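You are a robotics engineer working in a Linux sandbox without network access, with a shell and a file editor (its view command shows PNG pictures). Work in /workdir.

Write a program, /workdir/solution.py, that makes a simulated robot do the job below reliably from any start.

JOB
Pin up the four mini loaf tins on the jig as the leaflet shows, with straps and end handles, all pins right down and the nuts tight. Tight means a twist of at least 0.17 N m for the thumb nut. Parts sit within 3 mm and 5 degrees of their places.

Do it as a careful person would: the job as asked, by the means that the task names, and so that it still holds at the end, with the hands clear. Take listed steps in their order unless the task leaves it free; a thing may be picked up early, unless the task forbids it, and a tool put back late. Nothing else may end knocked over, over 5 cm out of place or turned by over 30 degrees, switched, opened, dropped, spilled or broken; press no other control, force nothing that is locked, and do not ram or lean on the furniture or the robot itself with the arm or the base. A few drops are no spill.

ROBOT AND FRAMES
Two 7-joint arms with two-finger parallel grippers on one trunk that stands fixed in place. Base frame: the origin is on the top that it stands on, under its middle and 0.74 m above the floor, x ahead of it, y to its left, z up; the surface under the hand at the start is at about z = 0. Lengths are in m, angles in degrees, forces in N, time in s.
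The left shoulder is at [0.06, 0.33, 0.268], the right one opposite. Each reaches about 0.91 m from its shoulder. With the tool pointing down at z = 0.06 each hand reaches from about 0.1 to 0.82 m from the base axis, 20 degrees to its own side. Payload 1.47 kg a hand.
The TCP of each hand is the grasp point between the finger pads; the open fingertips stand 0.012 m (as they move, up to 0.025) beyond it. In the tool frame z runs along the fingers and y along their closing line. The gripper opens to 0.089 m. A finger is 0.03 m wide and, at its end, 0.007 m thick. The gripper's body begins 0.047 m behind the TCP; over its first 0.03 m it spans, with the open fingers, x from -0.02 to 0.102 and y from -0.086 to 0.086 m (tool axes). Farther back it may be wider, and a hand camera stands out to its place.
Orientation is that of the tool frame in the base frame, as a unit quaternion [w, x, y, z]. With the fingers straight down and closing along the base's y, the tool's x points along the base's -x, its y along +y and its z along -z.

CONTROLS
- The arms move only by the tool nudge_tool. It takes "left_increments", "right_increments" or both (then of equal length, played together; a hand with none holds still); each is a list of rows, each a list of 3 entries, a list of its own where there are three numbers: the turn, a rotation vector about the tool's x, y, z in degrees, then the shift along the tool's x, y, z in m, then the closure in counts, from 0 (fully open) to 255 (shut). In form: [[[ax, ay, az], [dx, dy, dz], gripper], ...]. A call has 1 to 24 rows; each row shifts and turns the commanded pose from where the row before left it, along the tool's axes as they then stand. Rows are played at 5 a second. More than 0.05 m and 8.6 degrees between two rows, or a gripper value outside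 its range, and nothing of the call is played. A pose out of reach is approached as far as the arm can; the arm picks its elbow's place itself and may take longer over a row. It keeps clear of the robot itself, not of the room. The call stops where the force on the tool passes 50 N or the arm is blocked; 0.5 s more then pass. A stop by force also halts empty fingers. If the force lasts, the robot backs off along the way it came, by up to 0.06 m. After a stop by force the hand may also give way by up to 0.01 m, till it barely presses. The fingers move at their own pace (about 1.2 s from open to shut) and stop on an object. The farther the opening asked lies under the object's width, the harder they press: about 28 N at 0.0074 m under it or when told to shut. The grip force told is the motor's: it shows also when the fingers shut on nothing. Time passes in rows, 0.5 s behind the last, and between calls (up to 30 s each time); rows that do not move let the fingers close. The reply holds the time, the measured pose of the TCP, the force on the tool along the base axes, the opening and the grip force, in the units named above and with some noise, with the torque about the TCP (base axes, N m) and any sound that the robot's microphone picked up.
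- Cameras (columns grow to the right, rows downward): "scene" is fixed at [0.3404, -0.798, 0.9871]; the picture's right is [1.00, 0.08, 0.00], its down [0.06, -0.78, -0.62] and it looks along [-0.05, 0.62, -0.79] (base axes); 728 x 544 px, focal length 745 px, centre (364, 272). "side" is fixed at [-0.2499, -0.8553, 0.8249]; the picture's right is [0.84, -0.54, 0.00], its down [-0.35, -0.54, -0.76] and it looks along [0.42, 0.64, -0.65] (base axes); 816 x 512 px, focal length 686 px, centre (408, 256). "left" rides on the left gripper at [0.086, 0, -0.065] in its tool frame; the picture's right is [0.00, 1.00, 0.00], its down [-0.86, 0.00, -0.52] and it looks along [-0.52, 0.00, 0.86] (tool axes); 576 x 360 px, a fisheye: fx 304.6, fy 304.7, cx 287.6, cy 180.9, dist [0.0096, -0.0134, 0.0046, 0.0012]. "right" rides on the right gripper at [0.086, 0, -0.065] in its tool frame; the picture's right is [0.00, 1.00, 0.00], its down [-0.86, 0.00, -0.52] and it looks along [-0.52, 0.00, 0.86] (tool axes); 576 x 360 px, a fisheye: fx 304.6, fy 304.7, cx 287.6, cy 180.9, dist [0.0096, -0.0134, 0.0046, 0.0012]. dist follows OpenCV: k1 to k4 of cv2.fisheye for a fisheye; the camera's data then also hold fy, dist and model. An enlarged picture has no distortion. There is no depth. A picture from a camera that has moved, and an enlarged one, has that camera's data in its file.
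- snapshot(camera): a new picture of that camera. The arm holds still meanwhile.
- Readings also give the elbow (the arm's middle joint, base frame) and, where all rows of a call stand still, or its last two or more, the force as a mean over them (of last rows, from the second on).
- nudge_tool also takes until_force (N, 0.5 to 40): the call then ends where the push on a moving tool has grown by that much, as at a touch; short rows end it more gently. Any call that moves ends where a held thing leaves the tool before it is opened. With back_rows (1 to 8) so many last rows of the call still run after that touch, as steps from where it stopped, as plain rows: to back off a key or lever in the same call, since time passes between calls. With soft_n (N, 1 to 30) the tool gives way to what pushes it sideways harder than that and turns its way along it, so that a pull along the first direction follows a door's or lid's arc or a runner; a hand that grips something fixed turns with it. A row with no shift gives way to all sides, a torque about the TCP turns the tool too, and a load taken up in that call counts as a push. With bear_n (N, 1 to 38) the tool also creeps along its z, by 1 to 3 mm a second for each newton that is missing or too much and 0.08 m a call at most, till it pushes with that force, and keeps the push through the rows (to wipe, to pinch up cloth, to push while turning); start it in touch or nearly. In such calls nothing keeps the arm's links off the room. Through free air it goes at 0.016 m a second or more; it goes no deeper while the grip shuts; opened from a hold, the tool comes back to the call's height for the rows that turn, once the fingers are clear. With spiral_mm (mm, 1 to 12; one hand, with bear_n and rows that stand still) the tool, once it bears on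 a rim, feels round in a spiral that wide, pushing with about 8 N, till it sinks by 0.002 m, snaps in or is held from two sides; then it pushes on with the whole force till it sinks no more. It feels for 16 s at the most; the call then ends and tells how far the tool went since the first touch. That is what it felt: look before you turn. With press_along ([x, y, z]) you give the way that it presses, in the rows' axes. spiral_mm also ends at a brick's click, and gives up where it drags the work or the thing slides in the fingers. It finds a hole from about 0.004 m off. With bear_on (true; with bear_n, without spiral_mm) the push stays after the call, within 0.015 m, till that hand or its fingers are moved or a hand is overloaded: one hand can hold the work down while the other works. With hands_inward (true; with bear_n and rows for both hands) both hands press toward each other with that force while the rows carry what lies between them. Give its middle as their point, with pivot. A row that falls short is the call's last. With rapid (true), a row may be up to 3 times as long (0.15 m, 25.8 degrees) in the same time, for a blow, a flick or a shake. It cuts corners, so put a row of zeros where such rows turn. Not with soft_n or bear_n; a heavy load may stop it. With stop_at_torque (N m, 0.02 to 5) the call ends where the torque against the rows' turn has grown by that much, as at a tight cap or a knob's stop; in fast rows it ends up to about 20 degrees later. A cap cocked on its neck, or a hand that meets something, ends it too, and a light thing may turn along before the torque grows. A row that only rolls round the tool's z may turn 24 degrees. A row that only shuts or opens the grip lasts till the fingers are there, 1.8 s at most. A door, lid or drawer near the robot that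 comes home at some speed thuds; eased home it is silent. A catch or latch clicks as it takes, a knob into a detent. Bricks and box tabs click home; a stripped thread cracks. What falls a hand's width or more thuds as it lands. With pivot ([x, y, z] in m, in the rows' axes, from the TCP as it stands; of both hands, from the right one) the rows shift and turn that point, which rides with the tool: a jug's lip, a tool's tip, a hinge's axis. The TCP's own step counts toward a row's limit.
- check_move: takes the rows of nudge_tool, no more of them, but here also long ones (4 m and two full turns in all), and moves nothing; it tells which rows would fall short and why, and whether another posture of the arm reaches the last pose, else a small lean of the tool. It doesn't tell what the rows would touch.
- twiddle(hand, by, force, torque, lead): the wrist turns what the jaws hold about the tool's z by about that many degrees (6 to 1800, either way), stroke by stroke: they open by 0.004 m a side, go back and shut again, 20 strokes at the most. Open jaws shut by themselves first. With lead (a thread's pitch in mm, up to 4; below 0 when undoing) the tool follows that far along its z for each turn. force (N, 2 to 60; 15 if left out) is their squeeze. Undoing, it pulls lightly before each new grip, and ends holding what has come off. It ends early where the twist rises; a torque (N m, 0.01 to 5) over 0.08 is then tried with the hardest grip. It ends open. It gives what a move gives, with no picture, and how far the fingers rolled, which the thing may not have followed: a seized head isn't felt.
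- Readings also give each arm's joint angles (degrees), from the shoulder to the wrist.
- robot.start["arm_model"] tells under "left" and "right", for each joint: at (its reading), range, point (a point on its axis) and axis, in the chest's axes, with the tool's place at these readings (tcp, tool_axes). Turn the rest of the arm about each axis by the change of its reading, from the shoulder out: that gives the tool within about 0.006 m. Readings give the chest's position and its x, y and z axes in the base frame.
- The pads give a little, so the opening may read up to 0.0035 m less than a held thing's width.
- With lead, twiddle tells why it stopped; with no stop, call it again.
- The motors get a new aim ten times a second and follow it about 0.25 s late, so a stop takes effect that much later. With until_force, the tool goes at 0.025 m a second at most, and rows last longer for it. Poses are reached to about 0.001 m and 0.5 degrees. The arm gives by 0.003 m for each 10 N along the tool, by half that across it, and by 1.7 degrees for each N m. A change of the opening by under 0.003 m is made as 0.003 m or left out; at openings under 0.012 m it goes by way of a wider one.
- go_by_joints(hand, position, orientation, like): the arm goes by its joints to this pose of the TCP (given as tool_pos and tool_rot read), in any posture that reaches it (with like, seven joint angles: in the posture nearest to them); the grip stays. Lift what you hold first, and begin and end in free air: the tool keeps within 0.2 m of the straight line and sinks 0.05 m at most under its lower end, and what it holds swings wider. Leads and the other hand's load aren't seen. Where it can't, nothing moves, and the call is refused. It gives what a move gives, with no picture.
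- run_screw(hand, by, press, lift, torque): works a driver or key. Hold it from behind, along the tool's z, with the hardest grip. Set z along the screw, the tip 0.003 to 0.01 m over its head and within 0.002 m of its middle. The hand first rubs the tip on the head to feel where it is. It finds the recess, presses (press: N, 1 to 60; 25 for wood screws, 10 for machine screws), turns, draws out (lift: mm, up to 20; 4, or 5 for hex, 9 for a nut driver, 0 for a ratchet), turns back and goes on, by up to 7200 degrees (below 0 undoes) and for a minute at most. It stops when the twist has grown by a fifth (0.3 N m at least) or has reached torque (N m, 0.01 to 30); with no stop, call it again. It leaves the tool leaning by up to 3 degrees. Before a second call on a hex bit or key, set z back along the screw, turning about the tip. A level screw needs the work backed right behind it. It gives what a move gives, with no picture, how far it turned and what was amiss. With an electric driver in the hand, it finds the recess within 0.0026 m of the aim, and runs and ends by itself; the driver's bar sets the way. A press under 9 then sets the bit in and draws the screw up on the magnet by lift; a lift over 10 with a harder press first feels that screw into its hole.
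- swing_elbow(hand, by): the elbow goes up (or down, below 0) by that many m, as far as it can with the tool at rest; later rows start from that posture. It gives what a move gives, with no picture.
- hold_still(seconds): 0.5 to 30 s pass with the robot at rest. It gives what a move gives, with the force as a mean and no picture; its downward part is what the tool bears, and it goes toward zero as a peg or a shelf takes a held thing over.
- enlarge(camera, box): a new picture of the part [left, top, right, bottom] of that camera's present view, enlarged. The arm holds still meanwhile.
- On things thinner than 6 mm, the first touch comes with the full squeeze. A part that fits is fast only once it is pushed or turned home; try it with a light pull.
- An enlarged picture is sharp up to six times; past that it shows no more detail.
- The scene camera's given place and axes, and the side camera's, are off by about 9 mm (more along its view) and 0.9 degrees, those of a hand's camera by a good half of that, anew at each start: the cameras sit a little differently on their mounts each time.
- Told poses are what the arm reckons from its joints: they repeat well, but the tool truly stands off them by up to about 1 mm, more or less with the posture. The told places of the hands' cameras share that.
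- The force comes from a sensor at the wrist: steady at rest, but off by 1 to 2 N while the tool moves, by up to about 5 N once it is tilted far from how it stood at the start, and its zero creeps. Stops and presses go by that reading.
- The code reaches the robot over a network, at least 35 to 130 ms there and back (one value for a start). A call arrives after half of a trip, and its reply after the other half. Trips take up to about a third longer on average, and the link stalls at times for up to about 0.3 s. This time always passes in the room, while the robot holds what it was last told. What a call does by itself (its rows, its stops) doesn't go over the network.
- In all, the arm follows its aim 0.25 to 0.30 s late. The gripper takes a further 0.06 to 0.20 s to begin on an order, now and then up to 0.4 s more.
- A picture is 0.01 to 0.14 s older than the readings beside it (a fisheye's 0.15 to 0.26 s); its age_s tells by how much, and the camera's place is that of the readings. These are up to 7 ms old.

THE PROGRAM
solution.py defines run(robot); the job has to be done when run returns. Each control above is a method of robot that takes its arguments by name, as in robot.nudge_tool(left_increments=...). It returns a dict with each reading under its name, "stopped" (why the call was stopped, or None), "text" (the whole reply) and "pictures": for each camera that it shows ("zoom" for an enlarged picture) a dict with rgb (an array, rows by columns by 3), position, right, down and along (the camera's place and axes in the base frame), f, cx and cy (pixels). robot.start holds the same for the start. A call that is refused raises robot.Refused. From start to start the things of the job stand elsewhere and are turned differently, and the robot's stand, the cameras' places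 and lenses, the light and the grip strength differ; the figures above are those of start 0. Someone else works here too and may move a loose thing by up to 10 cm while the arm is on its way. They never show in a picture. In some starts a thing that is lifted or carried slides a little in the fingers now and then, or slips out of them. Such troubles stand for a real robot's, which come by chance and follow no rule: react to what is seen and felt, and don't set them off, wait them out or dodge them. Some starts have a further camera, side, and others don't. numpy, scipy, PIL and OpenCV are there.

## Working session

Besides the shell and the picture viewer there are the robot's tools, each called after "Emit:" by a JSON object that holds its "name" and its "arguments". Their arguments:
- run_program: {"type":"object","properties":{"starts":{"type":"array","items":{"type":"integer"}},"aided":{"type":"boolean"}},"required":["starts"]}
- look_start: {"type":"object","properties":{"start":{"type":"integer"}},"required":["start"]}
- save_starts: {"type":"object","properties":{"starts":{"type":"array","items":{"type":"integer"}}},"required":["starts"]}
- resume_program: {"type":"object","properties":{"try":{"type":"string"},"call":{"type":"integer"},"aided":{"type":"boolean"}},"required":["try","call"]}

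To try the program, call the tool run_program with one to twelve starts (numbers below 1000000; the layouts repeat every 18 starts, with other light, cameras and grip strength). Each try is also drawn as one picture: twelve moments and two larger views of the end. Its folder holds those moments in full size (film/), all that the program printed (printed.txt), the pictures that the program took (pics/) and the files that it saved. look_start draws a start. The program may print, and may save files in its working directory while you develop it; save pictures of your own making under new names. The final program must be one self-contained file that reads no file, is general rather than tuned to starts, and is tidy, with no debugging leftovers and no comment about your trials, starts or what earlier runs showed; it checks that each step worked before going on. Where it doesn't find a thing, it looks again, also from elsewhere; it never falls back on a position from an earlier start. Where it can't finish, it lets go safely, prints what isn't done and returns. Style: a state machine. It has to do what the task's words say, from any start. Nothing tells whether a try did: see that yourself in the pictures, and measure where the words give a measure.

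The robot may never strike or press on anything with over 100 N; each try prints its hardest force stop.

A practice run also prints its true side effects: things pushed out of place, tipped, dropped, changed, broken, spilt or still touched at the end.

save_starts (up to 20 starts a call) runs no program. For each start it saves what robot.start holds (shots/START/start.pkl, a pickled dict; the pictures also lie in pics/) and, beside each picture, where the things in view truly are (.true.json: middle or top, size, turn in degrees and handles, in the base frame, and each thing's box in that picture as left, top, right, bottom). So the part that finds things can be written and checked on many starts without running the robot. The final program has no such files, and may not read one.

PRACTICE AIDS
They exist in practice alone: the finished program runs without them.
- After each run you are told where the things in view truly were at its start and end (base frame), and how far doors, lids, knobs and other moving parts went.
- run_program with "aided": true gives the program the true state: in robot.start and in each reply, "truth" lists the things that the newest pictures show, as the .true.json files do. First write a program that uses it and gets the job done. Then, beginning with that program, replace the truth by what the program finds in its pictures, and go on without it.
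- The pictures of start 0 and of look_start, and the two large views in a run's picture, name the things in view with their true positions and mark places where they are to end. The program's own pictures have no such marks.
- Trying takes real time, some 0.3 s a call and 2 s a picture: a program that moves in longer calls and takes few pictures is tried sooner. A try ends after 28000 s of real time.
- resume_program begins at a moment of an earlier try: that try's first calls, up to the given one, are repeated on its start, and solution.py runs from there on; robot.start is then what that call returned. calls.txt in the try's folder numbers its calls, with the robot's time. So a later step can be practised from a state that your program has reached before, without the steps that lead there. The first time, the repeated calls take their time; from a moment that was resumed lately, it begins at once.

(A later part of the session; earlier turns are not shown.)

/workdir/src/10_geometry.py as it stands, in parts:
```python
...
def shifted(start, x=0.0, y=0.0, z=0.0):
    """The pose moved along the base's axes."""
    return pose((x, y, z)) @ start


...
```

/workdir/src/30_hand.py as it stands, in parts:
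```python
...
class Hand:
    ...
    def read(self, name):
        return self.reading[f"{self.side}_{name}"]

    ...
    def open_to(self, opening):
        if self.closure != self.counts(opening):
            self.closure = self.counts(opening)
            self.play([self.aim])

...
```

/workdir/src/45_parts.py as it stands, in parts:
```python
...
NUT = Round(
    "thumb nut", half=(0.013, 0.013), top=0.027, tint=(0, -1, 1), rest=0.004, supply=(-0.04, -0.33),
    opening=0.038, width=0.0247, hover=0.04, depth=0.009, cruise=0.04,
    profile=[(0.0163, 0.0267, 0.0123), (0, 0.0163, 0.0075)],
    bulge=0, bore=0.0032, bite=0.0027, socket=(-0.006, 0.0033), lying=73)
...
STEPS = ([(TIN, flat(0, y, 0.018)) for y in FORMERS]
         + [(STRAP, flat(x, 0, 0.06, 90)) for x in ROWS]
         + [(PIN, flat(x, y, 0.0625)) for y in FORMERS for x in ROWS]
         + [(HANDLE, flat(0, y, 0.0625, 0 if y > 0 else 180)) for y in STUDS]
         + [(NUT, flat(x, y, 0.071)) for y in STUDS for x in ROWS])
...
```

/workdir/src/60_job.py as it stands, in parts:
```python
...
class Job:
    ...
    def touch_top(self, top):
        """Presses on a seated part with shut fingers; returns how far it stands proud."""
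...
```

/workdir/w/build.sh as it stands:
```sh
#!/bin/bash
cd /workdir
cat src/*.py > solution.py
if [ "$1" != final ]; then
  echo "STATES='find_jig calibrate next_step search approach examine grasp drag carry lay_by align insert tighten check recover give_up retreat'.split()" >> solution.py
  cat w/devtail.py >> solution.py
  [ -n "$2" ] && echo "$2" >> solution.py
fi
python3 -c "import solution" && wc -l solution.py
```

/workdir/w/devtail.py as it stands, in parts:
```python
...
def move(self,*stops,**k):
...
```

```bash
cd /workdir; cat src/55_bench.py src/57_plans.py
```

```text
# ---------------------------------------------------------------------------
# Keeping clear of the room
# ---------------------------------------------------------------------------

SIDE_WALL = 0.546   # from the jig's middle, along it
FEET = np.array([(0.06, 0.33, 0.06), (0, 0, 0.035), (0.06, -0.33, 0.06)])   # x, y, radius in the base frame
# Low things round the jig as (least x, most x, least y, most y, top): its foot,
# the pins' block, the nuts' tray with its pegs, and the straps' rack.
FIXTURES = np.array([(-0.069, 0.069, -0.2, 0.2, 0.012), (-0.122, 0.041, -0.317, -0.238, 0.025),
                     (-0.122, 0.041, -0.372, -0.317, 0.004),
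                     *((x - 0.003, x + 0.003, -0.359, -0.353, 0.012) for x in (-0.105, -0.062, -0.019, 0.024)),
                     (0.102, 0.182, -0.108, -0.092, 0.0142), (0.102, 0.182, 0.092, 0.108, 0.0142),
                     (0.137, 0.147, -0.1, 0.1, 0.008)])
WORK = (-0.055, 0.055, -0.195, 0.195)
# What a part may come to lie on, and the height of its top.
SUPPORTS = np.array([(-1, 1, -1, 1, 0.0), *FIXTURES[:3], (0.102, 0.182, -0.19, 0.19, 0.0155),
                     (*WORK, 0.016), (*WORK, 0.06)])


def beside(boxes, x, y):
    """Level distances from points to boxes; below zero inside them."""
    boxes = np.atleast_2d(boxes)[:, :, None]
    return np.max([boxes[:, 0] - x, x - boxes[:, 1], boxes[:, 2] - y, y - boxes[:, 3]], 0)


def off(boxes, x, y, z):
    """Distances from points to boxes that stand on the bench; below zero inside them."""
    apart = np.array([beside(boxes, x, y), z - np.atleast_2d(boxes)[:, 4:]])
    return np.hypot(*np.maximum(apart, 0)) + np.minimum(apart.max(0), 0)


def surroundings(x, y, z):
    """Distances from points to the leaflet behind the straps, the bowls beside it and the two walls."""
    return [np.max([0.865 * (0.191 + 0.58 * z - x), abs(y) - 0.215, z - 0.265], 0),
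            np.max([0.26 - x, z - 0.06], 0), 0.385 - x, SIDE_WALL - y]


def from_feet(points):
    """Level distances from points in the base frame to the columns of the robot."""
    return (np.linalg.norm(np.atleast_2d(points)[:, None, :2] - FEET[:, :2], axis=-1) - FEET[:, 2]).min(1)


def as_balls(points, radius=0.0):
    return np.c_[points, np.full(len(points), radius)]


def hand_balls(tool, opening):
    """Balls (x, y, z, radius) round the camera, the gripper's body and the wrist."""
    side = 0.027 + opening / 2
    balls = np.array([(0.086, 0, -0.065, 0.024), (0.05, 0, -0.1, 0.025), (-0.04, 0, -0.125, 0.036),
                      *((x, y, -0.066, 0.016) for x in (-0.009, 0.009) for y in (-side, side)),
                      (0, 0, -0.11, 0.05), (0, 0, -0.2, 0.055), (0, 0, -0.3, 0.07)])
    return np.c_[apply(tool, balls[:, :3]), balls[:, 3]]


def finger_balls(tool, opening):
    points = [(x, side * (opening / 2 + 0.0035), fingertip_reach(opening) - back)
              for x in (-0.011, 0, 0.011) for side in (-1, 1) for back in (0.004, 0.016, 0.028)]
    return as_balls(apply(tool, points), 0.004)


class Bench:
    """What is known of the work place: the jig's pose, its filled seats and the loose parts."""

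    levels = np.unique(SUPPORTS[:, 4])

    def __init__(self):
        self.jig = None
        self.filled = []
        self.loose = {kind: [] for kind, _ in STEPS}

    def local(self, points):
        return apply(inverse(self.jig), points).T

    def on_jig(self, point):
        return beside(WORK, *self.local(point)[:2]).item() < 0

    def in_range(self, point):
        """Whether a point lies before the leaflet and the bowls, and not on the robot."""
        x, y, _ = self.local(point)
        return (-0.34 < x < (0.2 if abs(y) < 0.21 else 0.3) and -0.6 < y < SIDE_WALL
                and from_feet(point).item() > 0.002)

    def level_of(self, height):
        return self.levels[abs(self.levels - height).argmin()]

    def bears(self, points, level):
        """Whether there is something of this height under any of the points."""
        x, y, _ = self.local(points)
        free = (beside(FIXTURES[FIXTURES[:, 4] > level + 0.002], x, y) > -0.002).all(0)
        return (free & (beside(SUPPORTS[SUPPORTS[:, 4] == level], x, y) < 0.003)).any()

    def steadies(self, kind, place, within):
        """Whether a part stays in a pose, by itself or against something within reach."""
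        if not kind.needs_prop(place) or self.on_jig(place[:3, 3]):
            return True
        boxes = np.vstack([FIXTURES, (*WORK, 0.06)])
        boxes = boxes[boxes[:, 4] > kind.footing(place) + 0.003]
        return abs(off(boxes, *self.local(apply(place, kind.hull))).min(initial=1)) < within

    def clearance(self, balls):
        """Least distance between balls and the jig, the bench and what stands round it."""
        x, y, z = self.local(balls[:, :3])
        return (np.min([off((*WORK, 0.08), x, y, z)[0], z, *surroundings(x, y, z)], 0) - balls[:, 3]).min()

    def elbow_room(self, balls, part, level):
        """Least distance between balls and all that stands higher than a level:
        the robot's feet too, and the loose parts but for one."""
        x, y, z = self.local(balls[:, :3])
        boxes = FIXTURES[FIXTURES[:, 4] > level + 0.002]
        if not self.on_jig(part[:3, 3]):
            boxes = np.vstack([boxes, (*WORK, 0.08)])
        distances = [*off(boxes, x, y, z), *surroundings(x, y, z), np.maximum(from_feet(balls), z - 0.16)]
        distances += [kind.distance(apply(inverse(place), balls[:, :3]))
                      for kind, places in self.loose.items() for place in places if place is not part]
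        return (np.min(distances, 0) - balls[:, 3]).min()

    def note(self, kind, places):
        """Takes in new sightings of loose parts, in place of older ones."""
        for place in places:
            self.forget(kind, place)
            self.loose[kind].append(place)

    def forget(self, kind, place):
        self.loose[kind] = [other for other in self.loose[kind] if not kind.overlap(other, place)]

    def route(self, hand, start, goal, opening):
        """Stops from one pose to another, as low as the things on the bench allow."""
        for height in (0.16, 0.21, 0.28):
            ends = [at_height(end, max(end[2, 3], height)) for end in (start, goal)]
            way = hand.path(ends[1:], 0.04, 15, ends[0])
            if self.clearance(np.vstack([hand_balls(tool, opening) for tool in way])) > 0.008:
                break
        return [*ends, goal]

    def lane(self, kind, side, y, goal):
        """Points (x, y, height) along one side of the jig and in to a goal that is
        given from the jig, as low as they can be; the way begins at `y`."""
        goal_x, goal_y, _ = goal[:3, 3]
        x = side * max(0.095 + abs(apply(goal, kind.hull)[:, 0] - goal_x).max(), 0.117)
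        entry = np.sign(y) * np.clip(abs(y), 0.21 + np.hypot(*kind.half), 0.3) if abs(y) > 0.2 else y
        strays = [other.highest(place) + 0.008 for other, places in self.loose.items() for place in places
                  if beside((x, x, entry, goal_y) if entry < goal_y else (x, x, goal_y, entry),
                            *self.local(place[:3, 3])[:2]).item() < kind.half[0] + other.half[1] + 0.01]
        skim = max([0.025 if side > 0 else 0.02] + strays)
        last = kind.lowest(goal) + kind.depth + 0.008 if self.on_jig(apply(self.jig, goal[:3, 3])) else self.cruise(kind)
        for other, seat in self.filled:
            if isinstance(other, Round) and abs(seat[1, 3] - goal_y) < 0.01 and (seat[0, 3] - goal_x) * side > 0.01:
                last = max(last, other.highest(seat) + 0.008)
        down = [(x, entry + 0.06 * np.sign(goal_y - entry), skim), (x, goal_y, skim)] * bool(abs(goal_y - entry) > 0.08)
        return [(x, entry, self.cruise(kind)), *(down or [(x, goal_y, self.cruise(kind))]),
                (x, goal_y, last), (goal_x, goal_y, last)]

    def cruise(self, kind):
        return max([kind.cruise] + [kind.highest(place) + 0.008 for place in self.loose[kind]])

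    def carrying_routes(self, hand, kind, start, goal, held):
        """Ways to bring a held part over a goal, the safest first: low, and beside
        the jig rather than over it, so that a part which slips comes to no harm."""
        end = inverse(self.jig) @ goal
        x, y, _ = self.local((start @ held)[:3, 3])
        goal_x, goal_y, _ = end[:3, 3]
        high = max(0.095, kind.lowest(end) + kind.depth + 0.019)
        plans = [(0, [(goal_x, goal_y, self.cruise(kind))]),
                 *((1 - side * (goal_x + 0.2 * x), self.lane(kind, side, y, end)) for side in (-1, 1)),
                 *((2 + height, [(x, y, height), (goal_x, goal_y, height)]) for height in (high, 0.14))]
        routes = []
        for cost, plan in plans:
            stops = [self.jig @ shifted(end, px - goal_x, py - goal_y, pz - kind.lowest(end)) @ inverse(held)
                     for px, py, pz in plan]
            loads = [apply(tool @ held, kind.hull) for tool in [start] + hand.path(stops, 0.02, 10, start)]
            feet = [from_feet(load).min() for load in loads]
            outside = loads[1:1 + len(hand.path(stops[:max(len(stops) - 1, 1)], 0.02, 10, start))]
            if (min(feet) > min(0.015, feet[0] - 0.002)
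                    and (plan[0][2] >= high or self.clearance(as_balls(np.vstack(outside))) > 0.007)):
                routes.append((cost + 8 * np.maximum(0.1 - np.array(feet), 0).mean(),
                               stops + [shifted(goal, z=kind.depth + 0.008) @ inverse(held)]))
        return [stops for _, stops in sorted(routes, key=lambda entry: entry[0])]

    def passable(self, hand, stops, opening):
        """Whether hand and arm get through the stops without touching the room."""
        tools = hand.path(stops, 0.06, 15)
        postures = hand.arm.follow(hand.read("joint angles"), tools)
        for track, margin in (([hand_balls(tool, opening) for tool in tools], 0.003),
                              ([hand.arm.balls(angles) for angles in postures], 0.012)):
            room = [self.clearance(balls) for balls in track]
            if min(room) < min(margin, room[0] - 0.002):
                return False
        return hand.reaches(stops)


def strain(hand, tool):
    """A cost that grows as a pose nears the limits of the arm or the robot's own feet."""
    wrist = tool @ pose(WRIST)
    radius = hand.radius(wrist)
    balls = np.vstack([hand_balls(tool, 0.03)[:8], as_balls(apply(tool, [(0, 0, FINGERTIP)]), 0.015)])
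    near = (from_feet(balls) - balls[:, 3]).min()
    inward = -tool[:2, 2] @ (wrist[:2, 3] - hand.shoulder) / radius
    return (25 * max(0.25 - radius, 0) + 300 * max(0.185 - radius, 0) + 25 * max(radius - 0.66, 0)
            + 20 * max(0.06 - near, 0) + 100 * max(0.025 - near, 0)
            + 6 * max(inward - 0.35, 0) + (hand.twist(tool) / 180) ** 4)


def viewpoints(hand, target, distance):
    """Tool poses whose camera looks at a target, as (cost, pose), the handiest first."""
    found = []
    for turn in range(-135, 136, 45):
        for tilt in (0, 15):
            axes = fingers_down((0, 0, 0), hand.heading(flat(*target)) + turn, tilt)
            tool = pose(target - apply(axes @ CAMERA_MOUNT, (0, -0.1 * distance, distance))) @ axes
            cramped = 10 * max(0.33 - hand.radius(tool @ pose(WRIST)), 0)
            found.append((strain(hand, tool) + cramped + abs(turn) / 400 - tilt / 100, tool))
    return sorted(found, key=lambda entry: entry[0])


# ---------------------------------------------------------------------------
# Choosing how to move a part
# ---------------------------------------------------------------------------

# Open places on the bench, from the jig, where a part may be laid by.
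LAY_BYS = [(0, 0.29), (0.11, 0.29), (-0.1, 0.29), (0, 0.39), (0.11, 0.39)]
MOST_COST = 9


@dataclass
class Errand:
    """One way to move a part."""
    cost: float
    hand: Hand
    part: np.ndarray
    grip: np.ndarray        # the tool's pose in the part's frame
    goals: list             # where it may go, the handiest first

    @property
    def pick(self):
        return self.part @ self.grip


class Planner:
    """Rates the ways to bring the loose parts of one kind to one seat."""

    def __init__(self, bench, hands, kind, seat):
        self.bench, self.hands, self.kind, self.seat = bench, hands, kind, seat
        self.misses = []    # hands and tool poses that have been tried in vain

    def awkwardness(self, hand, tools, opening, part):
        """The cost of working at a part with the tool in these poses."""
        body = np.vstack([hand_balls(tool, opening) for tool in tools])
        fingers = np.vstack([finger_balls(tool, opening) for tool in tools])
        room = min(self.bench.clearance(body),
                   self.bench.elbow_room(np.vstack([body, fingers]), part, self.kind.footing(part)))
        if room < 0.001:
            return np.inf
        eye, middle = apply(tools[0], CAMERA_MOUNT[:3, 3] - (0, 0, self.kind.hover)), self.kind.centre(part)
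        sight = as_balls(middle + np.linspace(0.1, 0.6, 8)[:, None] * (eye - middle))
        hidden = self.bench.elbow_room(sight, part, self.kind.footing(part)) < 0.003
        return (strain(hand, tools[0]) + 100 * max(0.012 - room, 0) + 2 * hidden
                + 4 * self.repeats(hand, tools[0]))

    def repeats(self, hand, tool):
        """How often a hand has tried much the same pose in vain."""
        return sum(other is hand and gap(miss, tool) < 0.012 and np.trace(miss[:3, :3].T @ tool[:3, :3]) > 2.96
                   for other, miss in self.misses)

    def picks(self, hand, part, source):
        """(cost, pose of the part, grip) for each way to take a part that is now at `source`."""
        for effort, frame, grip in self.kind.grips(part):
            cost = effort + self.awkwardness(hand, [frame @ grip], self.kind.opening, source)
            if cost < MOST_COST:
                yield cost, frame, grip

    def errands(self, hand, part, goals, source):
        """The ways to bring a part to one of the goals, which are (cost, pose) pairs."""
        kind = self.kind
        goals = [(cost, goal @ flat(0, 0, 0, spin)) for cost, goal in goals
                 for spin in range(0, 360, kind.period if goal[2, 2] > 0.95 else 180)]
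        for cost, frame, grip in self.picks(hand, part, source):
            ends, twist = [], hand.twist(frame @ grip)
            for extra, goal in goals:
                put = goal @ grip
                swung = kind is STRAP and abs(wrap(yaw_of(goal) - yaw_of(part))) > 90
                if (put[2, 2] < 0 and lean_of(put) < (46 if kind is PIN else 31) and not swung
                        and self.bench.clearance(hand_balls(put, kind.opening)) > 0.004):
                    ends.append((extra + strain(hand, put) + abs(hand.twist(put) - twist) / 400
                                 + lean_of(put) / 60 + max(lean_of(put) - 30, 0) / 10, goal))
            if ends:
                ends.sort(key=lambda end: end[0])
                yield Errand(cost + ends[0][0], hand, frame, grip, [goal for _, goal in ends[:3]])

    def onward(self, part, source):
        """The ways to the seat from a pose."""
        return [errand for hand in self.hands
                for errand in self.errands(hand, part, [(0, hand.jig @ self.seat)], source)]

    def to_seat(self):
        """Errands straight to the seat: what lies in the way on the jig goes first, then the nearest."""
        errands = []
        for part in self.bench.loose[self.kind]:
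            for errand in self.onward(part, part):
                errand.cost += 4 * gap(part, self.bench.jig @ self.seat) - 3 * self.bench.on_jig(part[:3, 3])
                errands.append(errand)
        return errands

    def to_lay_by(self):
        """Errands that lay a part by in the open, so that it can be taken afresh.
        One that stands on its head is leant over until it topples."""
        kind, bench, errands = self.kind, self.bench, []
        lying = 0 if isinstance(kind, Flat) else kind.lying
        for part in bench.loose[kind]:
            rated = []
            for (x, y), yaw in product(LAY_BYS, range(0, 360, 30)):
                place, release = (bench.jig @ flat(x, y, 0, yaw) @ kind.on_table(lean)
                                  for lean in (lying, 110 if part[2, 2] < -0.95 else lying))
                if bench.elbow_room(as_balls(apply(place, kind.hull)), part, 0) > 0.025:
                    rated += [(errand, release) for errand in best_of(self.onward(place, part))[:1]]
            rated.sort(key=lambda entry: entry[0].cost)
            goals = list(islice(((errand.cost - rated[0][0].cost, release) for errand, release in rated[:30]
                                 if self.way_in(errand, kind.opening)), 8))
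            errands += [errand for hand in self.hands for errand in self.errands(hand, part, goals, part)]
        return errands

    def slides(self, part):
        """The best level shifts that bring a part to where it can be taken, as (cost, shift)."""
        kind, bench = self.kind, self.bench
        hull, level, rated = apply(part, kind.hull), kind.footing(part), []
        least = min(bench.elbow_room(as_balls(hull), part, level), 0.003) - 0.002
        for angle in range(0, 360, 15):
            options = []
            for length in (0.005, 0.012, 0.025, 0.05, 0.08, 0.11):
                way = apply(flat(0, 0, 0, yaw_of(bench.jig) + angle), (length, 0, 0))
                track = np.vstack([hull + share * way for share in np.linspace(0, 1, 12)])
                goal = shifted(part, *way)
                if (bench.elbow_room(as_balls(track), part, level) < least
                        or not bench.in_range(goal[:3, 3]) or not bench.bears(hull + way, bench.level_of(level))):
                    break
                costs = [cost for hand in self.hands for cost, _, _ in self.picks(hand, goal, part)]
                options += [(min(costs) + 8 * length, way)] if costs else []
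            rated += sorted(options, key=lambda entry: entry[0])[:1]
        return sorted(rated, key=lambda entry: entry[0])[:5]

    def drags(self):
        """Errands that slide a part under the shut fingertips: by its middle or,
        if it is flat, by its leading end."""
        kind = self.kind
        for part in self.bench.loose[kind]:
            middle = np.array([*kind.centre(part)[:2], kind.highest(part)])
            for extra, way in self.slides(part):
                ahead = way / np.linalg.norm(way)
                spots = [(0, middle - 0.4 * kind.half[1] * ahead)]
                if isinstance(kind, Flat):
                    along = ahead @ part[:3, 0]
                    spots.append((2.5 - 2 * abs(along), middle + 0.7 * np.sign(along) * kind.half[0] * part[:3, 0]))
                for (effort, top), hand, facing, tilt in product(spots, self.hands, range(0, 360, 30), (0, 20, -20, 40)):
                    tool = fingers_down(top, facing, tilt) @ pose((0.014 * np.sign(tilt), 0, -FINGERTIP))
                    track = [shifted(tool, *share * way[:2], 0.003) for share in (0, 0.3, 0.6, 1)]
                    cost = (extra + effort + self.awkwardness(hand, track, 0, part)) / 2 + abs(tilt) / 60
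                    yield Errand(cost, hand, part, inverse(part) @ tool, [shifted(part, *way)])

    def way_in(self, errand, opening):
        """Stops to where the fingers point at an errand's part, if the arm gets on to it."""
        hand = errand.hand
        stops = self.bench.route(hand, hand.aim, errand.pick @ pose((0, 0, -self.kind.hover)), opening)
        return stops if self.bench.passable(hand, stops + [errand.pick], opening) else None


def best_of(errands):
    return sorted((errand for errand in errands if errand.cost < MOST_COST), key=lambda errand: errand.cost)
```

```bash
cd /workdir; cat src/60_job.py
```

```text
# ---------------------------------------------------------------------------
# The job, as a state machine: each state is a method that returns the next.
# ---------------------------------------------------------------------------

# Calibration views: turn from the arm's heading, tilt, height, place along the jig.
CALIBRATION_VIEWS = [(130, 0, 0.14, 0), (45, 0, 0.13, 0.08), (-45, 0, 0.14, -0.08),
                     (-130, 0, 0.13, 0), (-90, 25, 0.16, 0.06), (-30, 0, 0.19, -0.05)]
# Where a part that misses its hole is tried next: along and across the fingers.
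PROBES = [(0.0025, 0), (-0.0025, 0), (0, 0.002), (0, -0.002), (0.005, 0), (-0.005, 0)]
# Places on the bench, from the jig, that a search looks at.
LOOKOUTS = [(0.03, 0.32), (-0.16, 0.2), (-0.15, 0.42), (0.14, 0.42), (0.14, 0), (-0.14, -0.03),
            (-0.04, -0.3), (0.15, -0.3), (-0.18, -0.24), (0.03, -0.46)]
MOST_SETBACKS = 24      # for one part
MOST_RETRIES = 2        # with one grip, or with a part that has been set in


class Job:
    def __init__(self, robot):
        self.robot = robot
        self.hands = [Hand(robot, side) for side in ("left", "right")]
        self.hand = None
        self.bench = Bench()
        self.spills = {kind: [] for kind, _ in STEPS}   # where parts went astray
        self.setbacks, self.lookouts, self.retries = [], [], 0
        self.kind = self.planner = self.errand = None
        self.goal = None        # where the part in hand goes
        self.held = None        # its pose in the tool's frame
        self.to_seat = False    # whether the goal is its seat
        self.set_in = False     # whether it has been let go there
        self.tight = False

    def run(self):
        state = self.find_jig
        while state:
            try:
                state = state()
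            except (Setback, self.robot.Refused) as trouble:
                self.setbacks.append(str(trouble))
                state = self.recover if len(self.setbacks) < MOST_SETBACKS else self.give_up

    # -- getting about -------------------------------------------------------

    def park(self, hand):
        """Takes a hand up and out of the other's way."""
        if hand.side == "left":
            goal = fingers_down((*(hand.shoulder + (0.32, -0.03)), 0.6), 0)
        else:
            goal = fingers_down((*(hand.shoulder + (0.25, -0.24)), 0.42), -45)
        hand.raise_elbow()
        hand.move(at_height(hand.aim, max(hand.aim[2, 3], 0.16)), goal)

    def use(self, hand):
        if hand is not self.hand:
            self.hand = self.hands[1 - self.hands.index(hand)]
            self.park(self.hand)
            self.hand = hand
        if hand.jig is not None:
            self.bench.jig = hand.jig
        hand.raise_elbow()

    def able_hands(self):
        return [hand for hand in self.hands if hand.jig is not None]

    def travel(self, goal):
        """Goes to a pose over the top of things, if there is a way."""
        hand, opening = self.hand, self.hand.read("width")
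        stops = self.bench.route(hand, hand.aim, goal, opening)
        if not self.bench.passable(hand, stops, opening):
            return False
        hand.move(*stops, settle=2)
        return True

    def look_at(self, target, distance, skip=0):
        """A wide picture of a place on the bench, or None if no hand gets there."""
        choices = {hand: viewpoints(hand, target, distance) for hand in self.able_hands()}
        for hand in sorted(choices, key=lambda h: choices[h][0][0] + 0.5 * (h is not self.hand)):
            self.use(hand)
            for _, tool in choices[hand][skip:skip + 8]:
                if self.bench.clearance(hand_balls(tool, OPEN)) > 0.02 and self.travel(tool):
                    hand.open_to(OPEN)
                    return hand.snapshot()
        return None

    def closer(self, place, reach):
        """An enlarged picture of a part and its surroundings."""
        points = apply(place, self.kind.hull)
        return self.hand.look(np.vstack([points + (x, y, 0) for x in (-reach, reach) for y in (-reach, reach)]))

    def back_off(self):
        """Draws a hand that is low away from whatever it is at."""
        hand = self.hand
        hand.adopt()
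        if hand.aim[2, 3] < 0.15:
            outward = (hand.aim[:2, 3] - hand.shoulder) / hand.radius(hand.aim)
            ways = [-0.04 * hand.aim[:3, 2], (0, 0, 0.04), (*0.02 * outward, 0.04)]
            way = next((way for way in ways if hand.reaches([shifted(hand.aim, *way)])), ways[1])
            hand.move(shifted(hand.aim, *way), step=0.015)

    # -- states: getting ready -----------------------------------------------

    def find_jig(self):
        self.use(self.hands[0])
        hand = self.hand
        start = min(self.robot.start["left_tool_pos"][1], 0.45)
        views = [(start, 0), (start - 0.15, -30), (start, 40), (start - 0.3, 0)]
        for y, facing in np.roll(views, -len(self.setbacks), 0):
            hand.move(fingers_down((0.4, y, 0.36), facing, 12), settle=1)
            jig, match = spot_jig(hand.snapshot())
            if match > 0.5:
                self.bench.jig = jig
                return self.calibrate
        raise Setback("the jig was not found")

    def calibrate(self):
        """Each hand that works at the jig learns its camera's mount from the formers' holes."""
        for hand in self.hands:
            if hand.jig is None and hand.radius(self.bench.jig) < 0.55:
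                self.use(hand)
                self.calibrate_hand(hand)
        if not self.able_hands():
            raise Setback("the jig is out of reach")
        return self.next_step

    def calibrate_hand(self, hand):
        jig, shots, misfit = self.bench.jig, [], None
        way_round = 1 if hand.twist_now() > 0 else -1
        for turn, tilt, height, y in CALIBRATION_VIEWS:
            axes = fingers_down((0, 0, 0), hand.heading(jig) + way_round * turn, tilt)
            if self.travel(pose(apply(jig, (0, y, FORMER_TOP)) - apply(axes, (0, 0, height - FORMER_TOP))) @ axes):
                view = hand.look(apply(jig, FORMER_HOLES), 30)
                sightings = sight_former_holes(view, jig, (0.03, 0.016, 0.008)[min(len(shots), 2)])
                if len(sightings) >= 3:
                    shots.append((view, sightings))
                    hand.mount, jig, misfit = solve_mount(shots, at_height(jig, 0))
        if len(shots) < 4 or misfit > 0.0005:
            hand.mount = CAMERA_MOUNT
            raise Setback(f"the {hand.side} camera did not make out the formers' holes")
        hand.jig = self.bench.jig = jig

    # -- states: fetching a part ---------------------------------------------

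    def next_step(self):
        if len(self.bench.filled) == len(STEPS):
            return self.retreat
        self.kind, seat = STEPS[len(self.bench.filled)]
        self.planner = Planner(self.bench, self.able_hands(), self.kind, seat)
        self.setbacks, self.set_in = [], False
        self.begin_search()
        return self.approach if self.bench.loose[self.kind] else self.search

    def begin_search(self):
        spills = self.spills[self.kind][::-1]
        middle = spills[0] if spills else self.kind.supply
        others = sorted(LOOKOUTS, key=lambda place: np.linalg.norm(np.subtract(place, middle)))
        self.lookouts = [(place, skip) for skip in (0, 4) for place in spills[:3] + others]

    def lose(self, place):
        """Notes that a part has gone astray near a pose."""
        self.bench.forget(self.kind, place)
        self.spills[self.kind].append(self.bench.local(place[:3, 3])[:2])
        self.held, self.set_in = None, False
        self.begin_search()

    def search(self):
        """Looks from one place after another until a part is seen."""
        kind = self.kind
        if not self.lookouts:
            self.setbacks.append(f"no {kind.name} was found that can be taken")
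            return self.give_up
        place, skip = self.lookouts.pop(0)
        if skip and not self.spills[kind]:
            self.spills[kind].append(kind.supply)
        view = self.look_at(apply(self.bench.jig, (*place, 0.02)), 0.34 if isinstance(kind, Flat) else 0.23, skip)
        if view is None:
            return self.search
        self.bench.note(kind, spot(view, kind, self.bench, self.closer if self.spills[kind] else None))
        return self.approach if self.bench.loose[kind] else self.search

    def lifted(self, errand):
        """The tool's pose with an errand's part raised to where it is carried."""
        return shifted(errand.pick, z=max(self.kind.cruise - self.kind.lowest(errand.part), 0.015))

    def try_out(self, errands, opening):
        """Takes a hand to the start of one errand after another, the handiest first."""
        planner = self.planner
        choices = {hand: best for hand in self.able_hands()
                   if (best := best_of([errand for errand in errands if errand.hand is hand]))}
        for hand in sorted(choices, key=lambda h: choices[h][0].cost + 0.4 * (h is not self.hand)):
            self.use(hand)
            known = [planner.repeats(hand, errand.pick) for errand in choices[hand]]
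            untried = (errand for errand, count in zip(choices[hand], known)
                       if planner.repeats(hand, errand.pick) == count)
            for errand in islice(untried, 24):
                planner.misses.append((hand, errand.pick))
                if way_in := planner.way_in(errand, opening):
                    self.errand = errand
                    hand.closure = hand.counts(opening)
                    hand.move(*way_in, settle=2)
                    yield errand

    def approach(self):
        """Points the fingers at a part that can be taken to the seat, or else to a lay-by."""
        kind, bench = self.kind, self.bench
        for self.to_seat, plan in ((True, self.planner.to_seat), (False, self.planner.to_lay_by)):
            for errand in self.try_out(plan(), kind.opening):
                hand, lift = errand.hand, self.lifted(errand)
                for self.goal in errand.goals:
                    if any(bench.passable(hand, [errand.pick, lift, *route, self.goal @ errand.grip], kind.opening)
                           for route in bench.carrying_routes(hand, kind, lift, self.goal, inverse(errand.grip))):
                        return self.examine
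        return self.drag

    def look_again(self):
        """Measures the errand's part anew; returns whether it was much as expected."""
        kind, bench, errand = self.kind, self.bench, self.errand
        view, astray = self.closer(errand.part, 0.01), bool(self.spills[kind])
        starts = [errand.part]
        if astray:
            starts += resting_poses(view, kind, kind.centre(errand.part), yaw_of(errand.part), bench, True)
        found, score = pin_down(view, kind, starts, 0.01, bench if astray else None)
        if score < 0.58:
            self.lose(errand.part)
            raise Setback(f"the {kind.name} was no longer where it had been seen")
        bench.forget(kind, errand.part)
        bench.note(kind, [found])
        spin = bearing(errand.part[:3, 1] @ found[:3, :3]) - 90
        if isinstance(kind, Flat) or abs(found[2, 2]) < 0.95:
            spin = 180 * round(spin / 180) * (kind.period < 360)
        found = found @ flat(0, 0, 0, spin)
        change = inverse(errand.part) @ found
        if np.linalg.norm(turn_of(change)) > 12:
            raise Setback(f"the {kind.name} lay otherwise than it had seemed")
        errand.part = found
        return np.linalg.norm(change[:3, 3]) < 0.005 and np.linalg.norm(turn_of(change)) < 4

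    def examine(self):
        """A last look at the part, which may have been moved."""
        for _ in range(3):
            if self.look_again():
                break
            self.hand.move(self.errand.pick @ pose((0, 0, -self.kind.hover)), settle=2)
        self.hand.move(self.errand.pick @ pose((0, 0, -0.6 * self.kind.hover)))
        return self.grasp

    def grasp(self):
        kind, hand, errand = self.kind, self.hand, self.errand
        if hand.feel(errand.pick, 5, 0.003 if self.spills[kind] else 0.005) > 0.0045:
            self.lose(errand.part)
            raise Setback(f"the fingers met something on the way to the {kind.name}")
        hand.shut()
        if not hand.holds(kind.width):
            self.lose(errand.part)
            raise Setback(f"the fingers did not close on the {kind.name}")
        self.planner.misses.pop()
        self.bench.forget(kind, errand.part)
        held = inverse(hand.measured()) @ errand.part
        self.held, self.retries = shifted(held, y=-apply(held, kind.pinched)[1]), 0
        hand.move(self.lifted(errand), step=0.012)
        return self.carry

    def drag(self):
        """Slides a part that the fingers cannot get round to where they can."""
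        kind, bench = self.kind, self.bench
        for errand in self.try_out(list(self.planner.drags()), 0.004):
            hand, way = errand.hand, (errand.goals[0] - errand.part)[:3, 3]
            overshoot = 1 + 0.005 / np.linalg.norm(way)     # the part lags behind the fingers
            if bench.passable(hand, [errand.pick, shifted(errand.pick, *way * overshoot)], 0.004):
                self.look_again()
                hand.move(shifted(errand.pick, z=0.015))
                hand.feel(shifted(errand.pick, z=-0.006), 3, 0.002)
                bench.forget(kind, errand.part)
                self.lose(shifted(errand.part, *way))
                hand.bear(5, 5, hand.path([shifted(hand.aim, *way * overshoot)], 0.006, 8))
                hand.move(shifted(hand.aim, z=0.03), step=0.01)
                raise Setback(f"the {kind.name} lay where it could not be gripped")
        bench.loose[kind] = []
        return self.search

    # -- states: setting it in -----------------------------------------------

    def tool_for(self, goal, above=0.0):
        return shifted(goal, z=above) @ inverse(self.held)

    def carry(self):
        kind, hand = self.kind, self.hand
        for route in self.bench.carrying_routes(hand, kind, hand.aim, self.goal, self.held):
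            if self.bench.passable(hand, route, kind.width):
                hand.move(*route, step=0.03, settle=2)
                return self.align if self.to_seat else self.lay_by
        raise Setback(f"there was no way to carry the {kind.name}")

    def set_down(self):
        """Lowers the held part until it touches, and lets go."""
        hand, place = self.hand, self.hand.aim @ self.held
        hand.feel(shifted(hand.aim, z=-self.kind.lowest(place) - 0.01), 3, 0.0025)
        self.lose(place)
        hand.open_to(max(self.kind.opening, hand.read("width") + 0.008))

    def lay_by(self):
        self.set_down()
        raise Setback(f"the {self.kind.name} had to be gripped afresh")

    def align(self):
        """Measures the part in the fingers and brings it exactly over its seat."""
        kind, hand = self.kind, self.hand
        for _ in range(3):
            if not hand.holds(kind.width):
                raise Setback(f"the {kind.name} slipped")
            expected = hand.measured() @ self.held
            view = hand.look(np.vstack([apply(expected, kind.hull), self.goal[:3, 3]]), 25)
            found, score = in_grip(view, kind, expected)
            if score < 0.45:
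                raise Setback(f"the {kind.name} was not made out between the fingers")
            self.held = inverse(view.tool) @ found
            if isinstance(kind, Round):
                self.goal = sight_socket(view, kind, self.goal)
            over = self.tool_for(self.goal, kind.depth + 0.008)
            small = np.linalg.norm((over - hand.aim)[:3, 3]) < 0.004
            hand.move(over, step=0.01, settle=0 if small else 2)
            if small:
                break
        return self.insert

    def insert(self):
        """Lowers the part onto its seat.  One that is held in a corner of the pads would
        swivel if it were rubbed round, so it is lifted and tried a little aside."""
        kind, hand = self.kind, self.hand
        home = self.tool_for(self.goal)
        cornered = isinstance(kind, Round) and self.errand.part[2, 2] < 0.95
        fingertips = finger_balls(home, kind.width)[:, 2].min() - 0.004
        slack = 0.004 + cornered * max(self.goal[2, 3] - fingertips, 0)

        def stuck():
            return hand.measured()[2, 3] - home[2, 3] > slack

        for along, across in [(0, 0)] + PROBES * cornered:
            aim = shifted(home, *apply(flat(0, 0, 0, yaw_of(home)), (along, across, 0)))
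            hand.move(*(at_height(end, home[2, 3] + kind.depth + 0.004) for end in (hand.aim, aim)), step=0.01)
            hand.feel(shifted(aim, z=-0.002), 4, 0.0025)
            if stuck():
                hand.bear(6 if cornered else 8, 10)
            if not stuck():
                break
        if stuck() and not cornered:
            hand.bear(12 if kind is PIN else 8, 2, spiral_mm=3.5)
        if stuck() or not hand.holds(kind.width):
            raise Setback(f"the {kind.name} did not go onto its seat")
        hand.open_to(kind.width + 0.013)
        self.held, self.set_in, self.tight, self.retries = None, True, False, 0
        return self.tighten if kind is NUT else self.check

    def tighten(self):
        """Runs the nut down with the fingers upright over the stud."""
        hand = self.hand
        hand.open_to(NUT.opening)
        height = self.goal[2, 3] + 0.044
        for _ in range(7):
            hand.move(fingers_down((*self.goal[:2, 3], height), yaw_of(hand.aim)), step=0.01)
            self.tight = hand.twiddle(NUT_TORQUE)
            if self.tight:
                return self.check
            height = max(hand.aim[2, 3], self.goal[2, 3] + 0.045 - NUT_TRAVEL)
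        raise Setback("the thumb nut did not get tight")

    def check(self):
        """Looks whether a flat part sits in its place; feels whether a pin or a nut is down."""
        kind, hand = self.kind, self.hand
        hand.move(shifted(hand.aim, z=kind.hover), step=0.02, settle=2)
        if isinstance(kind, Flat):
            found, score = pin_down(self.closer(self.goal, 0.005), kind, [self.goal], 0.005)
            if score < 0.35 or gap(found, self.goal) > 0.003:
                raise Setback(f"the {kind.name} was not seen in its place")
        else:
            proud = self.touch_top(shifted(self.goal, z=kind.top - NUT_TRAVEL * (kind is NUT)))
            if proud < -0.004:
                self.lose(self.goal)
                raise Setback(f"the {kind.name} was not felt in its place")
            if kind is NUT and not self.tight:
                return self.tighten
            if proud > 0.0015:
                self.tight = False
                if kind is PIN and self.retries == MOST_RETRIES:
                    self.lose(self.goal)
                    self.bench.note(kind, [shifted(self.goal, z=proud)])
                raise Setback(f"the {kind.name} was not right down")
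        self.bench.filled.append(STEPS[len(self.bench.filled)])
        return self.next_step

    def touch_top(self, top):
        """Presses on a seated part with shut fingers; returns how far it stands proud."""
        hand = self.hand
        hand.closure = hand.counts(0.004)
        tool = fingers_down(top[:3, 3] + (0, 0, fingertip_reach(0.004)), yaw_of(hand.aim))
        hand.move(shifted(tool, z=0.025), settle=3)
        hand.move(shifted(tool, z=0.011), step=0.01)
        hand.feel(shifted(tool, z=-0.006), 6 + 6 * self.retries, 0.002)
        proud = hand.measured()[2, 3] - tool[2, 3]
        hand.move(shifted(tool, z=0.02), step=0.01)
        return proud

    # -- states: trouble and the end -----------------------------------------

    def recover(self):
        """Finds out where the part is now, and goes on from there."""
        kind, hand = self.kind, self.hand
        if kind is None:
            self.back_off()
            return self.find_jig
        self.retries += 1
        if self.held is not None:
            hand.shut()
            place = hand.measured() @ self.held
            if not hand.is_empty():
                if self.retries > 2 * MOST_RETRIES:
                    return self.lay_by
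                if self.retries > MOST_RETRIES or not hand.holds(kind.width):
                    self.goal, self.to_seat = self.errand.part, False
                hand.move(shifted(hand.aim, z=0.015), step=0.01)
                return self.carry
            self.lose(place)
            self.set_in, self.tight, self.retries = self.to_seat and gap(place, self.goal) < 0.008, False, 1
        if hand.read("width") < kind.opening - 0.003:
            hand.open_to(kind.opening)
        self.back_off()
        if self.set_in and self.retries > MOST_RETRIES:
            self.lose(self.goal)
        return self.check if self.set_in else self.search

    def give_up(self):
        left = Counter(kind.name for kind, _ in STEPS[len(self.bench.filled):])
        print(f"Stopped because {self.setbacks[-1]}. Not done:",
              ", ".join(f"{count} x {name}" for name, count in left.items()))
        return self.retreat

    def let_go(self):
        if self.held is not None and not self.hand.is_empty():
            self.set_down()

    def retreat(self):
        """Lets go of whatever is held and takes the hand clear."""
        hand = self.hand
        for action in (self.let_go, self.back_off, partial(self.park, hand), partial(hand.open_to, OPEN)):
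            try:
                action()
            except (Setback, self.robot.Refused) as trouble:
                print(f"While getting clear, {trouble}.")
        return None


def run(robot):
    Job(robot).run()
```

```bash
cd /workdir; cat w/devtail.py; cat w/show.sh; cat w/lib.py
```

```text
import pickle, time, sys, traceback
np.set_printoptions(precision=4,suppress=True,linewidth=200)
BUDGET=2400; CALLS=1800; STEP_CALLS=330; DROPS={}; SKIP=False; NOTES=[]; RESUME=None; STOP_AT=99; MARK=[0]; SEED=0
class TooLong(Exception): pass
class LogRobot:
    def __init__(s,r):
        s.r=r; s.start=r.start; s.Refused=r.Refused; s.log=[('start',{},s.strip(r.start),time.time())]; s.t=0; s.truth=[]
    def strip(s,d):
        d=dict(d); d['pictures']={k:{a:(b if a!='rgb' else cv2.imencode('.png',b)[1]) for a,b in p.items()} for k,p in d.get('pictures',{}).items()}; return d
    def __getattr__(s,n):
        def f(**k):
            if time.time()-s.log[0][3]>BUDGET or len(s.log)>CALLS: raise RuntimeError('!!!! out of practice time')
            if len(s.log)-MARK[0]>STEP_CALLS: MARK[0]=len(s.log); raise TooLong()
            try: d=getattr(s.r,n)(**k)
            except s.Refused as e: print('      REFUSED',n,e); raise
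            s.log.append((n,k,s.strip(d),time.time())); s.t=d.get('t',s.t)
            if d.get('pictures'): s.truth=d.get('truth') or []
            side='left' if 'left_increments' in k or k.get('hand')=='left' else 'right'
            extra=[a+':'+str(v) for a,v in d.items() if not any(a.startswith(x) for x in ('left_','right_','chest','text','truth','pictures','stopped')) and a!='t' and 'joints allow' not in a and 'so far' not in a]
            if n in('nudge_tool','twiddle') and (d.get('stopped') or extra or n=='twiddle'):
                print('      #%d'%(len(s.log)-1),n,{a:v for a,v in k.items() if 'incr' not in a and a!='press_along'},d.get(side+'_tool_pos'),'F',d.get(side+'_wrist_force'),'w',d.get(side+'_width'),str(d.get('stopped')).split(';')[0].replace('the force on the tool changed by as much as was asked','touch').replace('stopped in ','').replace(' hand)',')')[:90],extra or '')
            return d
        return f
    def save(s): pickle.dump(s.log,open('log.pkl','wb')); pickle.dump(NOTES,open('notes.pkl','wb'))
NAMES={'tin':'mini loaf tin','strap':'flat strap','pin':'tack pin','end handle':'end handle','thumb nut':'thumb nut'}
def near_truth(kind,p):
    T=[o for o in ROBOT.truth if o.get('name')==NAMES[kind.name] and 'centre' in o]
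    if not T: return ''
    c=apply(p,{'tin':(0,0,.021),'strap':(0,0,.00125),'pin':(0,0,0),'end handle':(0,.003,.0085)}.get(kind.name,(0,0,0)))
    o=min(T,key=lambda o:np.linalg.norm(o['centre']-c))
    return 'err %s tilt %s'%(np.round((c-o['centre'])*1000,1),o['tilt'])
def desc(kind,p): return '(%.3f %.3f z%.0f l%.0f y%.0f)'%(*apply(inverse(JOB.bench.jig),kind.centre(p))[:2],1000*kind.footing(p),np.degrees(np.arccos(np.clip(p[2,2],-1,1))),yaw_of(p) if abs(p[2,2])>.8 else bearing(-p[:3,2]))
def traced(name,show):
    old=globals()[name]
    def new(*a,**k):
        r=old(*a,**k); print('      #%d'%(len(ROBOT.log)-1),name,show(r,*a)); return r
    globals()[name]=new
def traced_method(cls,name,show):
    old=getattr(cls,name)
    def new(*a,**k):
        r=old(*a,**k); print('      #%d'%(len(ROBOT.log)-1),name,show(r,*a)); return r
    setattr(cls,name,new)
def state(name):
    old=getattr(Job,name)
    def new(self):
        global JOB
        JOB=self; ex=''
        n=len(self.bench.filled)
        if name=='next_step':
            MARK[0]=len(ROBOT.log)
            if n>=STOP_AT: return self.retreat
            pickle.dump({h.side:(h.mount,h.jig) for h in self.hands},open('cal.pkl','wb'))
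            if n<len(STEPS): ex='======== %d %s %s'%(n,STEPS[n][0].name,STEPS[n][1][:2,3])
        if name=='recover' or name=='give_up': ex='!!!!!!!! '+self.setbacks[-1]
        if name=='grasp': g=self.errand.pick; q=self.goal@self.errand.grip; ex='%s part %s facing %.0f lean %.0f cost %.2f -> %s %.0f %.0f %s'%(self.hand.side,desc(self.kind,self.errand.part),yaw_of(g),lean_of(g)*np.sign(g[2,0]),self.errand.cost,'seat' if self.to_seat else 'LAYBY %s'%np.round(self.bench.local(self.goal[:3,3]),2),yaw_of(q),lean_of(q)*np.sign(q[2,0]),near_truth(self.kind,self.errand.part))
        if name=='carry': ex='w %.4f f %.1f'%(self.hand.read('width'),self.hand.read('grip_force'))
        if name=='check': ex=str(self.hand.read('tool_pos'))
        if name not in('examine','insert','align'): print('%6.1f #%d %s %s'%(ROBOT.t,len(ROBOT.log)-1,name,ex))
        sys.stdout.flush()
        try: return old(self)
        except TooLong:
            self.setbacks.append('too many calls for one part'); return self.give_up
    setattr(Job,name,new)
traced('spot',lambda r,v,kind,*a:' '.join(desc(kind,p) for p in r))
traced('in_grip',lambda r,v,kind,e:(NOTES.append((len(ROBOT.log)-1,'in_grip',kind.name,e,r)) or '')+'%.2f d %s %s %s'%(r[1],np.round((inverse(e)@r[0])[:3,3]*1000,1),np.round(turn_of(inverse(e)@r[0]),1),near_truth(kind,r[0])))
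traced('sight_socket',lambda r,v,kind,s:np.round((r-s)[:2,3]*1000,1))
_pd=pin_down
def pin_down(view,kind,starts,reach,loose=None):
    r=_pd(view,kind,starts,reach,loose)
    if sys._getframe(1).f_code.co_name in('look_again','check'):
        NOTES.append((len(ROBOT.log)-1,'look',kind.name,starts,r)); print('      #%d'%(len(ROBOT.log)-1),'look %.2f d %s %s %s'%(r[1],np.round((r[0]-starts[0])[:3,3]*1000,1),desc(kind,r[0]) if loose else '',near_truth(kind,r[0])))
    return r
_drags=Planner.drags; Planner.drags=lambda s:list(_drags(s))
for _m in('to_seat','to_lay_by','drags'): traced_method(Planner,_m,lambda r,*a:'%d errands %s'%(len(r),[(e.hand.side[0],round(float(e.cost),1)) for e in best_of(r)[:3]]))
_passable=Bench.passable
def passable(self,hand,stops,opening):
    n=len(ROBOT.log); r=_passable(self,hand,stops,opening)
    if not r: print('         no way (%s)'%('room' if n==len(ROBOT.log) else 'arm'),sys._getframe(1).f_code.co_name,hand.side[0],np.round(stops[-1][:3,3],2),'f%.0f l%.0f'%(yaw_of(stops[-1]),lean_of(stops[-1])*np.sign(stops[-1][2,0])))
    return r
Bench.passable=passable
traced_method(Job,'touch_top',lambda r,*a:round(r*1000,1))
traced_method(Job,'calibrate_hand',lambda r,s,h:(h.side,h.jig[:3,3],round(yaw_of(h.jig),2)))
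import random as _random
_move=Hand.move; _plan={}
def move(self,*stops,**k):
    caller=sys._getframe(1).f_code.co_name
    if caller=='carry' and JOB.to_seat and _plan.pop(len(JOB.bench.filled),None):
        poses=self.path(stops,0.03,8.0); n=int(len(poses)*RNG.random()**1.5)
        if n: self.play(poses[:n])
        p=self.measured()@JOB.held
        self.open_to(self.read('width')+0.012); self.shut(); print('      FORCED DROP at',JOB.bench.local(p[:3,3]),'share %.2f'%(n/len(poses)))
        raise Setback('forced drop')
    return _move(self,*stops,**k)
Hand.move=move
_give_up=Job.give_up
def give_up(self):
    if not SKIP or self.kind is None or self.kind in (TIN,STRAP) or self.held is not None or len(self.bench.filled)>=len(STEPS): return _give_up(self)
    print('!!!!!!!! SKIPPED',self.kind.name); self.bench.filled.append(STEPS[len(self.bench.filled)]); self.spills[self.kind]=[]; self.bench.loose[self.kind]=[]
    while len(self.bench.filled)<len(STEPS) and STEPS[len(self.bench.filled)][0] is self.kind and not self.planner.to_seat() and 0: pass
    try: self.back_off()
    except Setback: return self.retreat
    return self.next_step
_find_jig=Job.find_jig
def find_jig(self):
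    if not RESUME: return _find_jig(self)
    for h in self.hands:
        h.mount,h.jig=(None if m is None else np.array(m) for m in RESUME['cal'][h.side])
    self.hand=min(self.hands,key=lambda h:h.aim[2,3]); self.bench.jig=self.hand.jig; self.bench.filled=STEPS[:RESUME['filled']]
    return self.next_step
Job.find_jig=find_jig
Job.give_up=give_up
for _n,_f in list(vars(Job).items()):
    if callable(_f) and _n in STATES: state(_n)
_run=run
def run(robot):
    global ROBOT,RNG
    global RESUME
    if RESUME:
        reading=robot.hold_still(seconds=0.5); pics={h:robot.snapshot(camera=h)['pictures'][h] for h in('left','right')}
        key=min(RESUME,key=lambda k:abs(k-reading['t'])); RESUME=RESUME[key]
        class R:
            start={**reading,'arm_model':RESUME['arm_model'],'chest position':[0,0,0.268],'pictures':pics}
            def __getattr__(s,n,r=robot): return getattr(r,n)
        robot=R()
    RNG=_random.Random(int(robot.start['pictures']['left']['rgb'].sum())+SEED)
    for kind in (TIN,STRAP,PIN,HANDLE,NUT):
        _plan.update({i:1 for i in RNG.sample([i for i,(k,_) in enumerate(STEPS) if k is kind],DROPS.get(kind.name,0))})
    ROBOT=robot=LogRobot(robot)
    sys.stdout=open('out.txt','w')
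    try: _run(robot)
    except Exception: traceback.print_exc(file=sys.stdout)
    finally:
        print('END t',robot.t); robot.save(); sys.stdout.close(); sys.stdout=sys.__stdout__
        L=open('out.txt').read().split('\n'); print('\n'.join([l for l in L if '!!!!' in l or 'Stopped' in l or 'Error' in l or 'END' in l][-8:]))
#!/bin/bash
# show.sh run_start from_step [lines]
grep -v "no way" /workdir/runs/$1/out.txt | cut -c1-175 | awk "/======== $2 /{f=1} f" | head -${3:-40}
import glob,pickle,sys
for f in sorted(glob.glob('/workdir/src/*.py')): exec(compile(open(f).read(),f,'exec'),globals())
sys.path.insert(0,'/workdir/w')
from rd import load,save
np.set_printoptions(precision=4,suppress=True,linewidth=200)
def toolview(pic,reading,side,mount):
    axes=np.eye(4); axes[:3,:3]=np.stack([pic['right'],pic['down'],pic['along']],-1)
    return View(pic,pose(reading[side+'_tool_pos'],turn_of(axes@inverse(CAMERA_MOUNT))),mount,reading[side+"_width"])
def frames(log):
    reading=log[0][2]
    for i,(n,k,d,_) in enumerate(log):
        if 'left_tool_pos' in d: reading=d
        if n in('snapshot','enlarge') and k['camera'] in('left','right'):
            yield i,n,k['camera'],list(d['pictures'].values())[0],reading,d.get('truth')
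def draw(view,items,scale=1):
    im=cv2.resize(view.lens['rgb'],None,fx=scale,fy=scale,interpolation=cv2.INTER_CUBIC)
    for outline,place,text,col in items:
        px=(view.pixels(apply(place,outline[:,:3]))+0.5)*scale-0.5
        for p in px:
            if np.all(np.abs(p)<5000): cv2.circle(im,tuple(int(round(v*16)) for v in p),14,col,-1,cv2.LINE_AA,4)
        c=px.mean(0)
        if text and np.all(np.abs(c)<5000): cv2.putText(im,text,tuple(int(v) for v in c),0,0.45,col,1,cv2.LINE_AA)
    return im
def sheet(name,ims,cols):
    h=max(i.shape[0] for i in ims); w=max(i.shape[1] for i in ims)
    W=np.zeros((h*(-(-len(ims)//cols)),w*cols,3),np.uint8)
    for k,i in enumerate(ims): W[k//cols*h:k//cols*h+i.shape[0],k%cols*w:k%cols*w+i.shape[1]]=i
    save(name,W)
def rawlog(r): return pickle.load(open('/workdir/runs/%s/log.pkl'%r,'rb'))
class Views(dict):
    def __getitem__(s,k):
        f,cal=dict.__getitem__(s,k); pic=dict(f[3]); pic['rgb']=cv2.imdecode(pic['rgb'],1)
        return (toolview(pic,f[4],f[2],cal[f[2]][0]),cal[f[2]][1],f[5],f[4][f[2]+'_width'],f[1])
    def kind(s,k): return dict.__getitem__(s,k)[0][1]
def run_views(r):
    L=rawlog(r)
    try: cal=pickle.load(open('/workdir/runs/%s/cal.pkl'%r,'rb'))
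    except Exception: cal={s:(CAMERA_MOUNT,None) for s in('left','right')}
    V=Views({f[0]:(f,cal) for f in frames(L)}); V.log=L
    return V
def ortho(view,jig,x0,x1,y0,y1,z,res=0.0005):
    y,x=np.meshgrid(np.arange(y1,y0,-res),np.arange(x1,x0,-res))
    px=view.pixels(apply(jig,np.stack([x,y,0*x+z],-1))).astype(np.float32)
    im=cv2.remap(view.lens['rgb'],px,None,cv2.INTER_CUBIC); im=np.clip(255*(im/255.)**0.7,0,255).astype(np.uint8)
    for g in np.arange(np.ceil(x0/.02)*.02,x1,.02):
        r=int(round((x1-g)/res)); im[r:r+1,::4]=(0,255,255); cv2.putText(im,'%d'%round(g*1000),(0,r),0,.35,(255,255,0))
    for g in np.arange(np.ceil(y0/.02)*.02,y1,.02):
        c=int(round((y1-g)/res)); im[::4,c:c+1]=(0,255,255); cv2.putText(im,'%d'%round(g*1000),(c,10),0,.35,(255,255,0))
    cv2.putText(im,'z=%g eye %s'%(z,np.round(apply(inverse(jig),view.eye),2)),(30,im.shape[0]-5),0,.45,(255,255,255))
    return im
```

```bash
cd /workdir; python3 - <<'E'
p='w/devtail.py'; s=open(p).read()
s=s.replace("STEP_CALLS=330;","STEP_CALLS=450; LOOSE_NUTS=False;")
s=s.replace("Job.find_jig=find_jig\n","""Job.find_jig=find_jig
_tighten=Job.tighten
def tighten(self):
    if not LOOSE_NUTS: return _tighten(self)
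    self.hand.open_to(NUT.opening); self.hand.move(shifted(self.hand.aim,z=0.04),step=0.02)
    print('      proud',self.touch_top(shifted(self.goal,z=NUT.top)))
    self.bench.filled.append(STEPS[len(self.bench.filled)]); return self.next_step
Job.tighten=tighten
""")
open(p,'w').write(s)
E
cp -r src w/src_v4; w/build.sh dev "DROPS={'end handle':1,'thumb nut':2}; SKIP=True; LOOSE_NUTS=True"
```

```text
2056 solution.py
```

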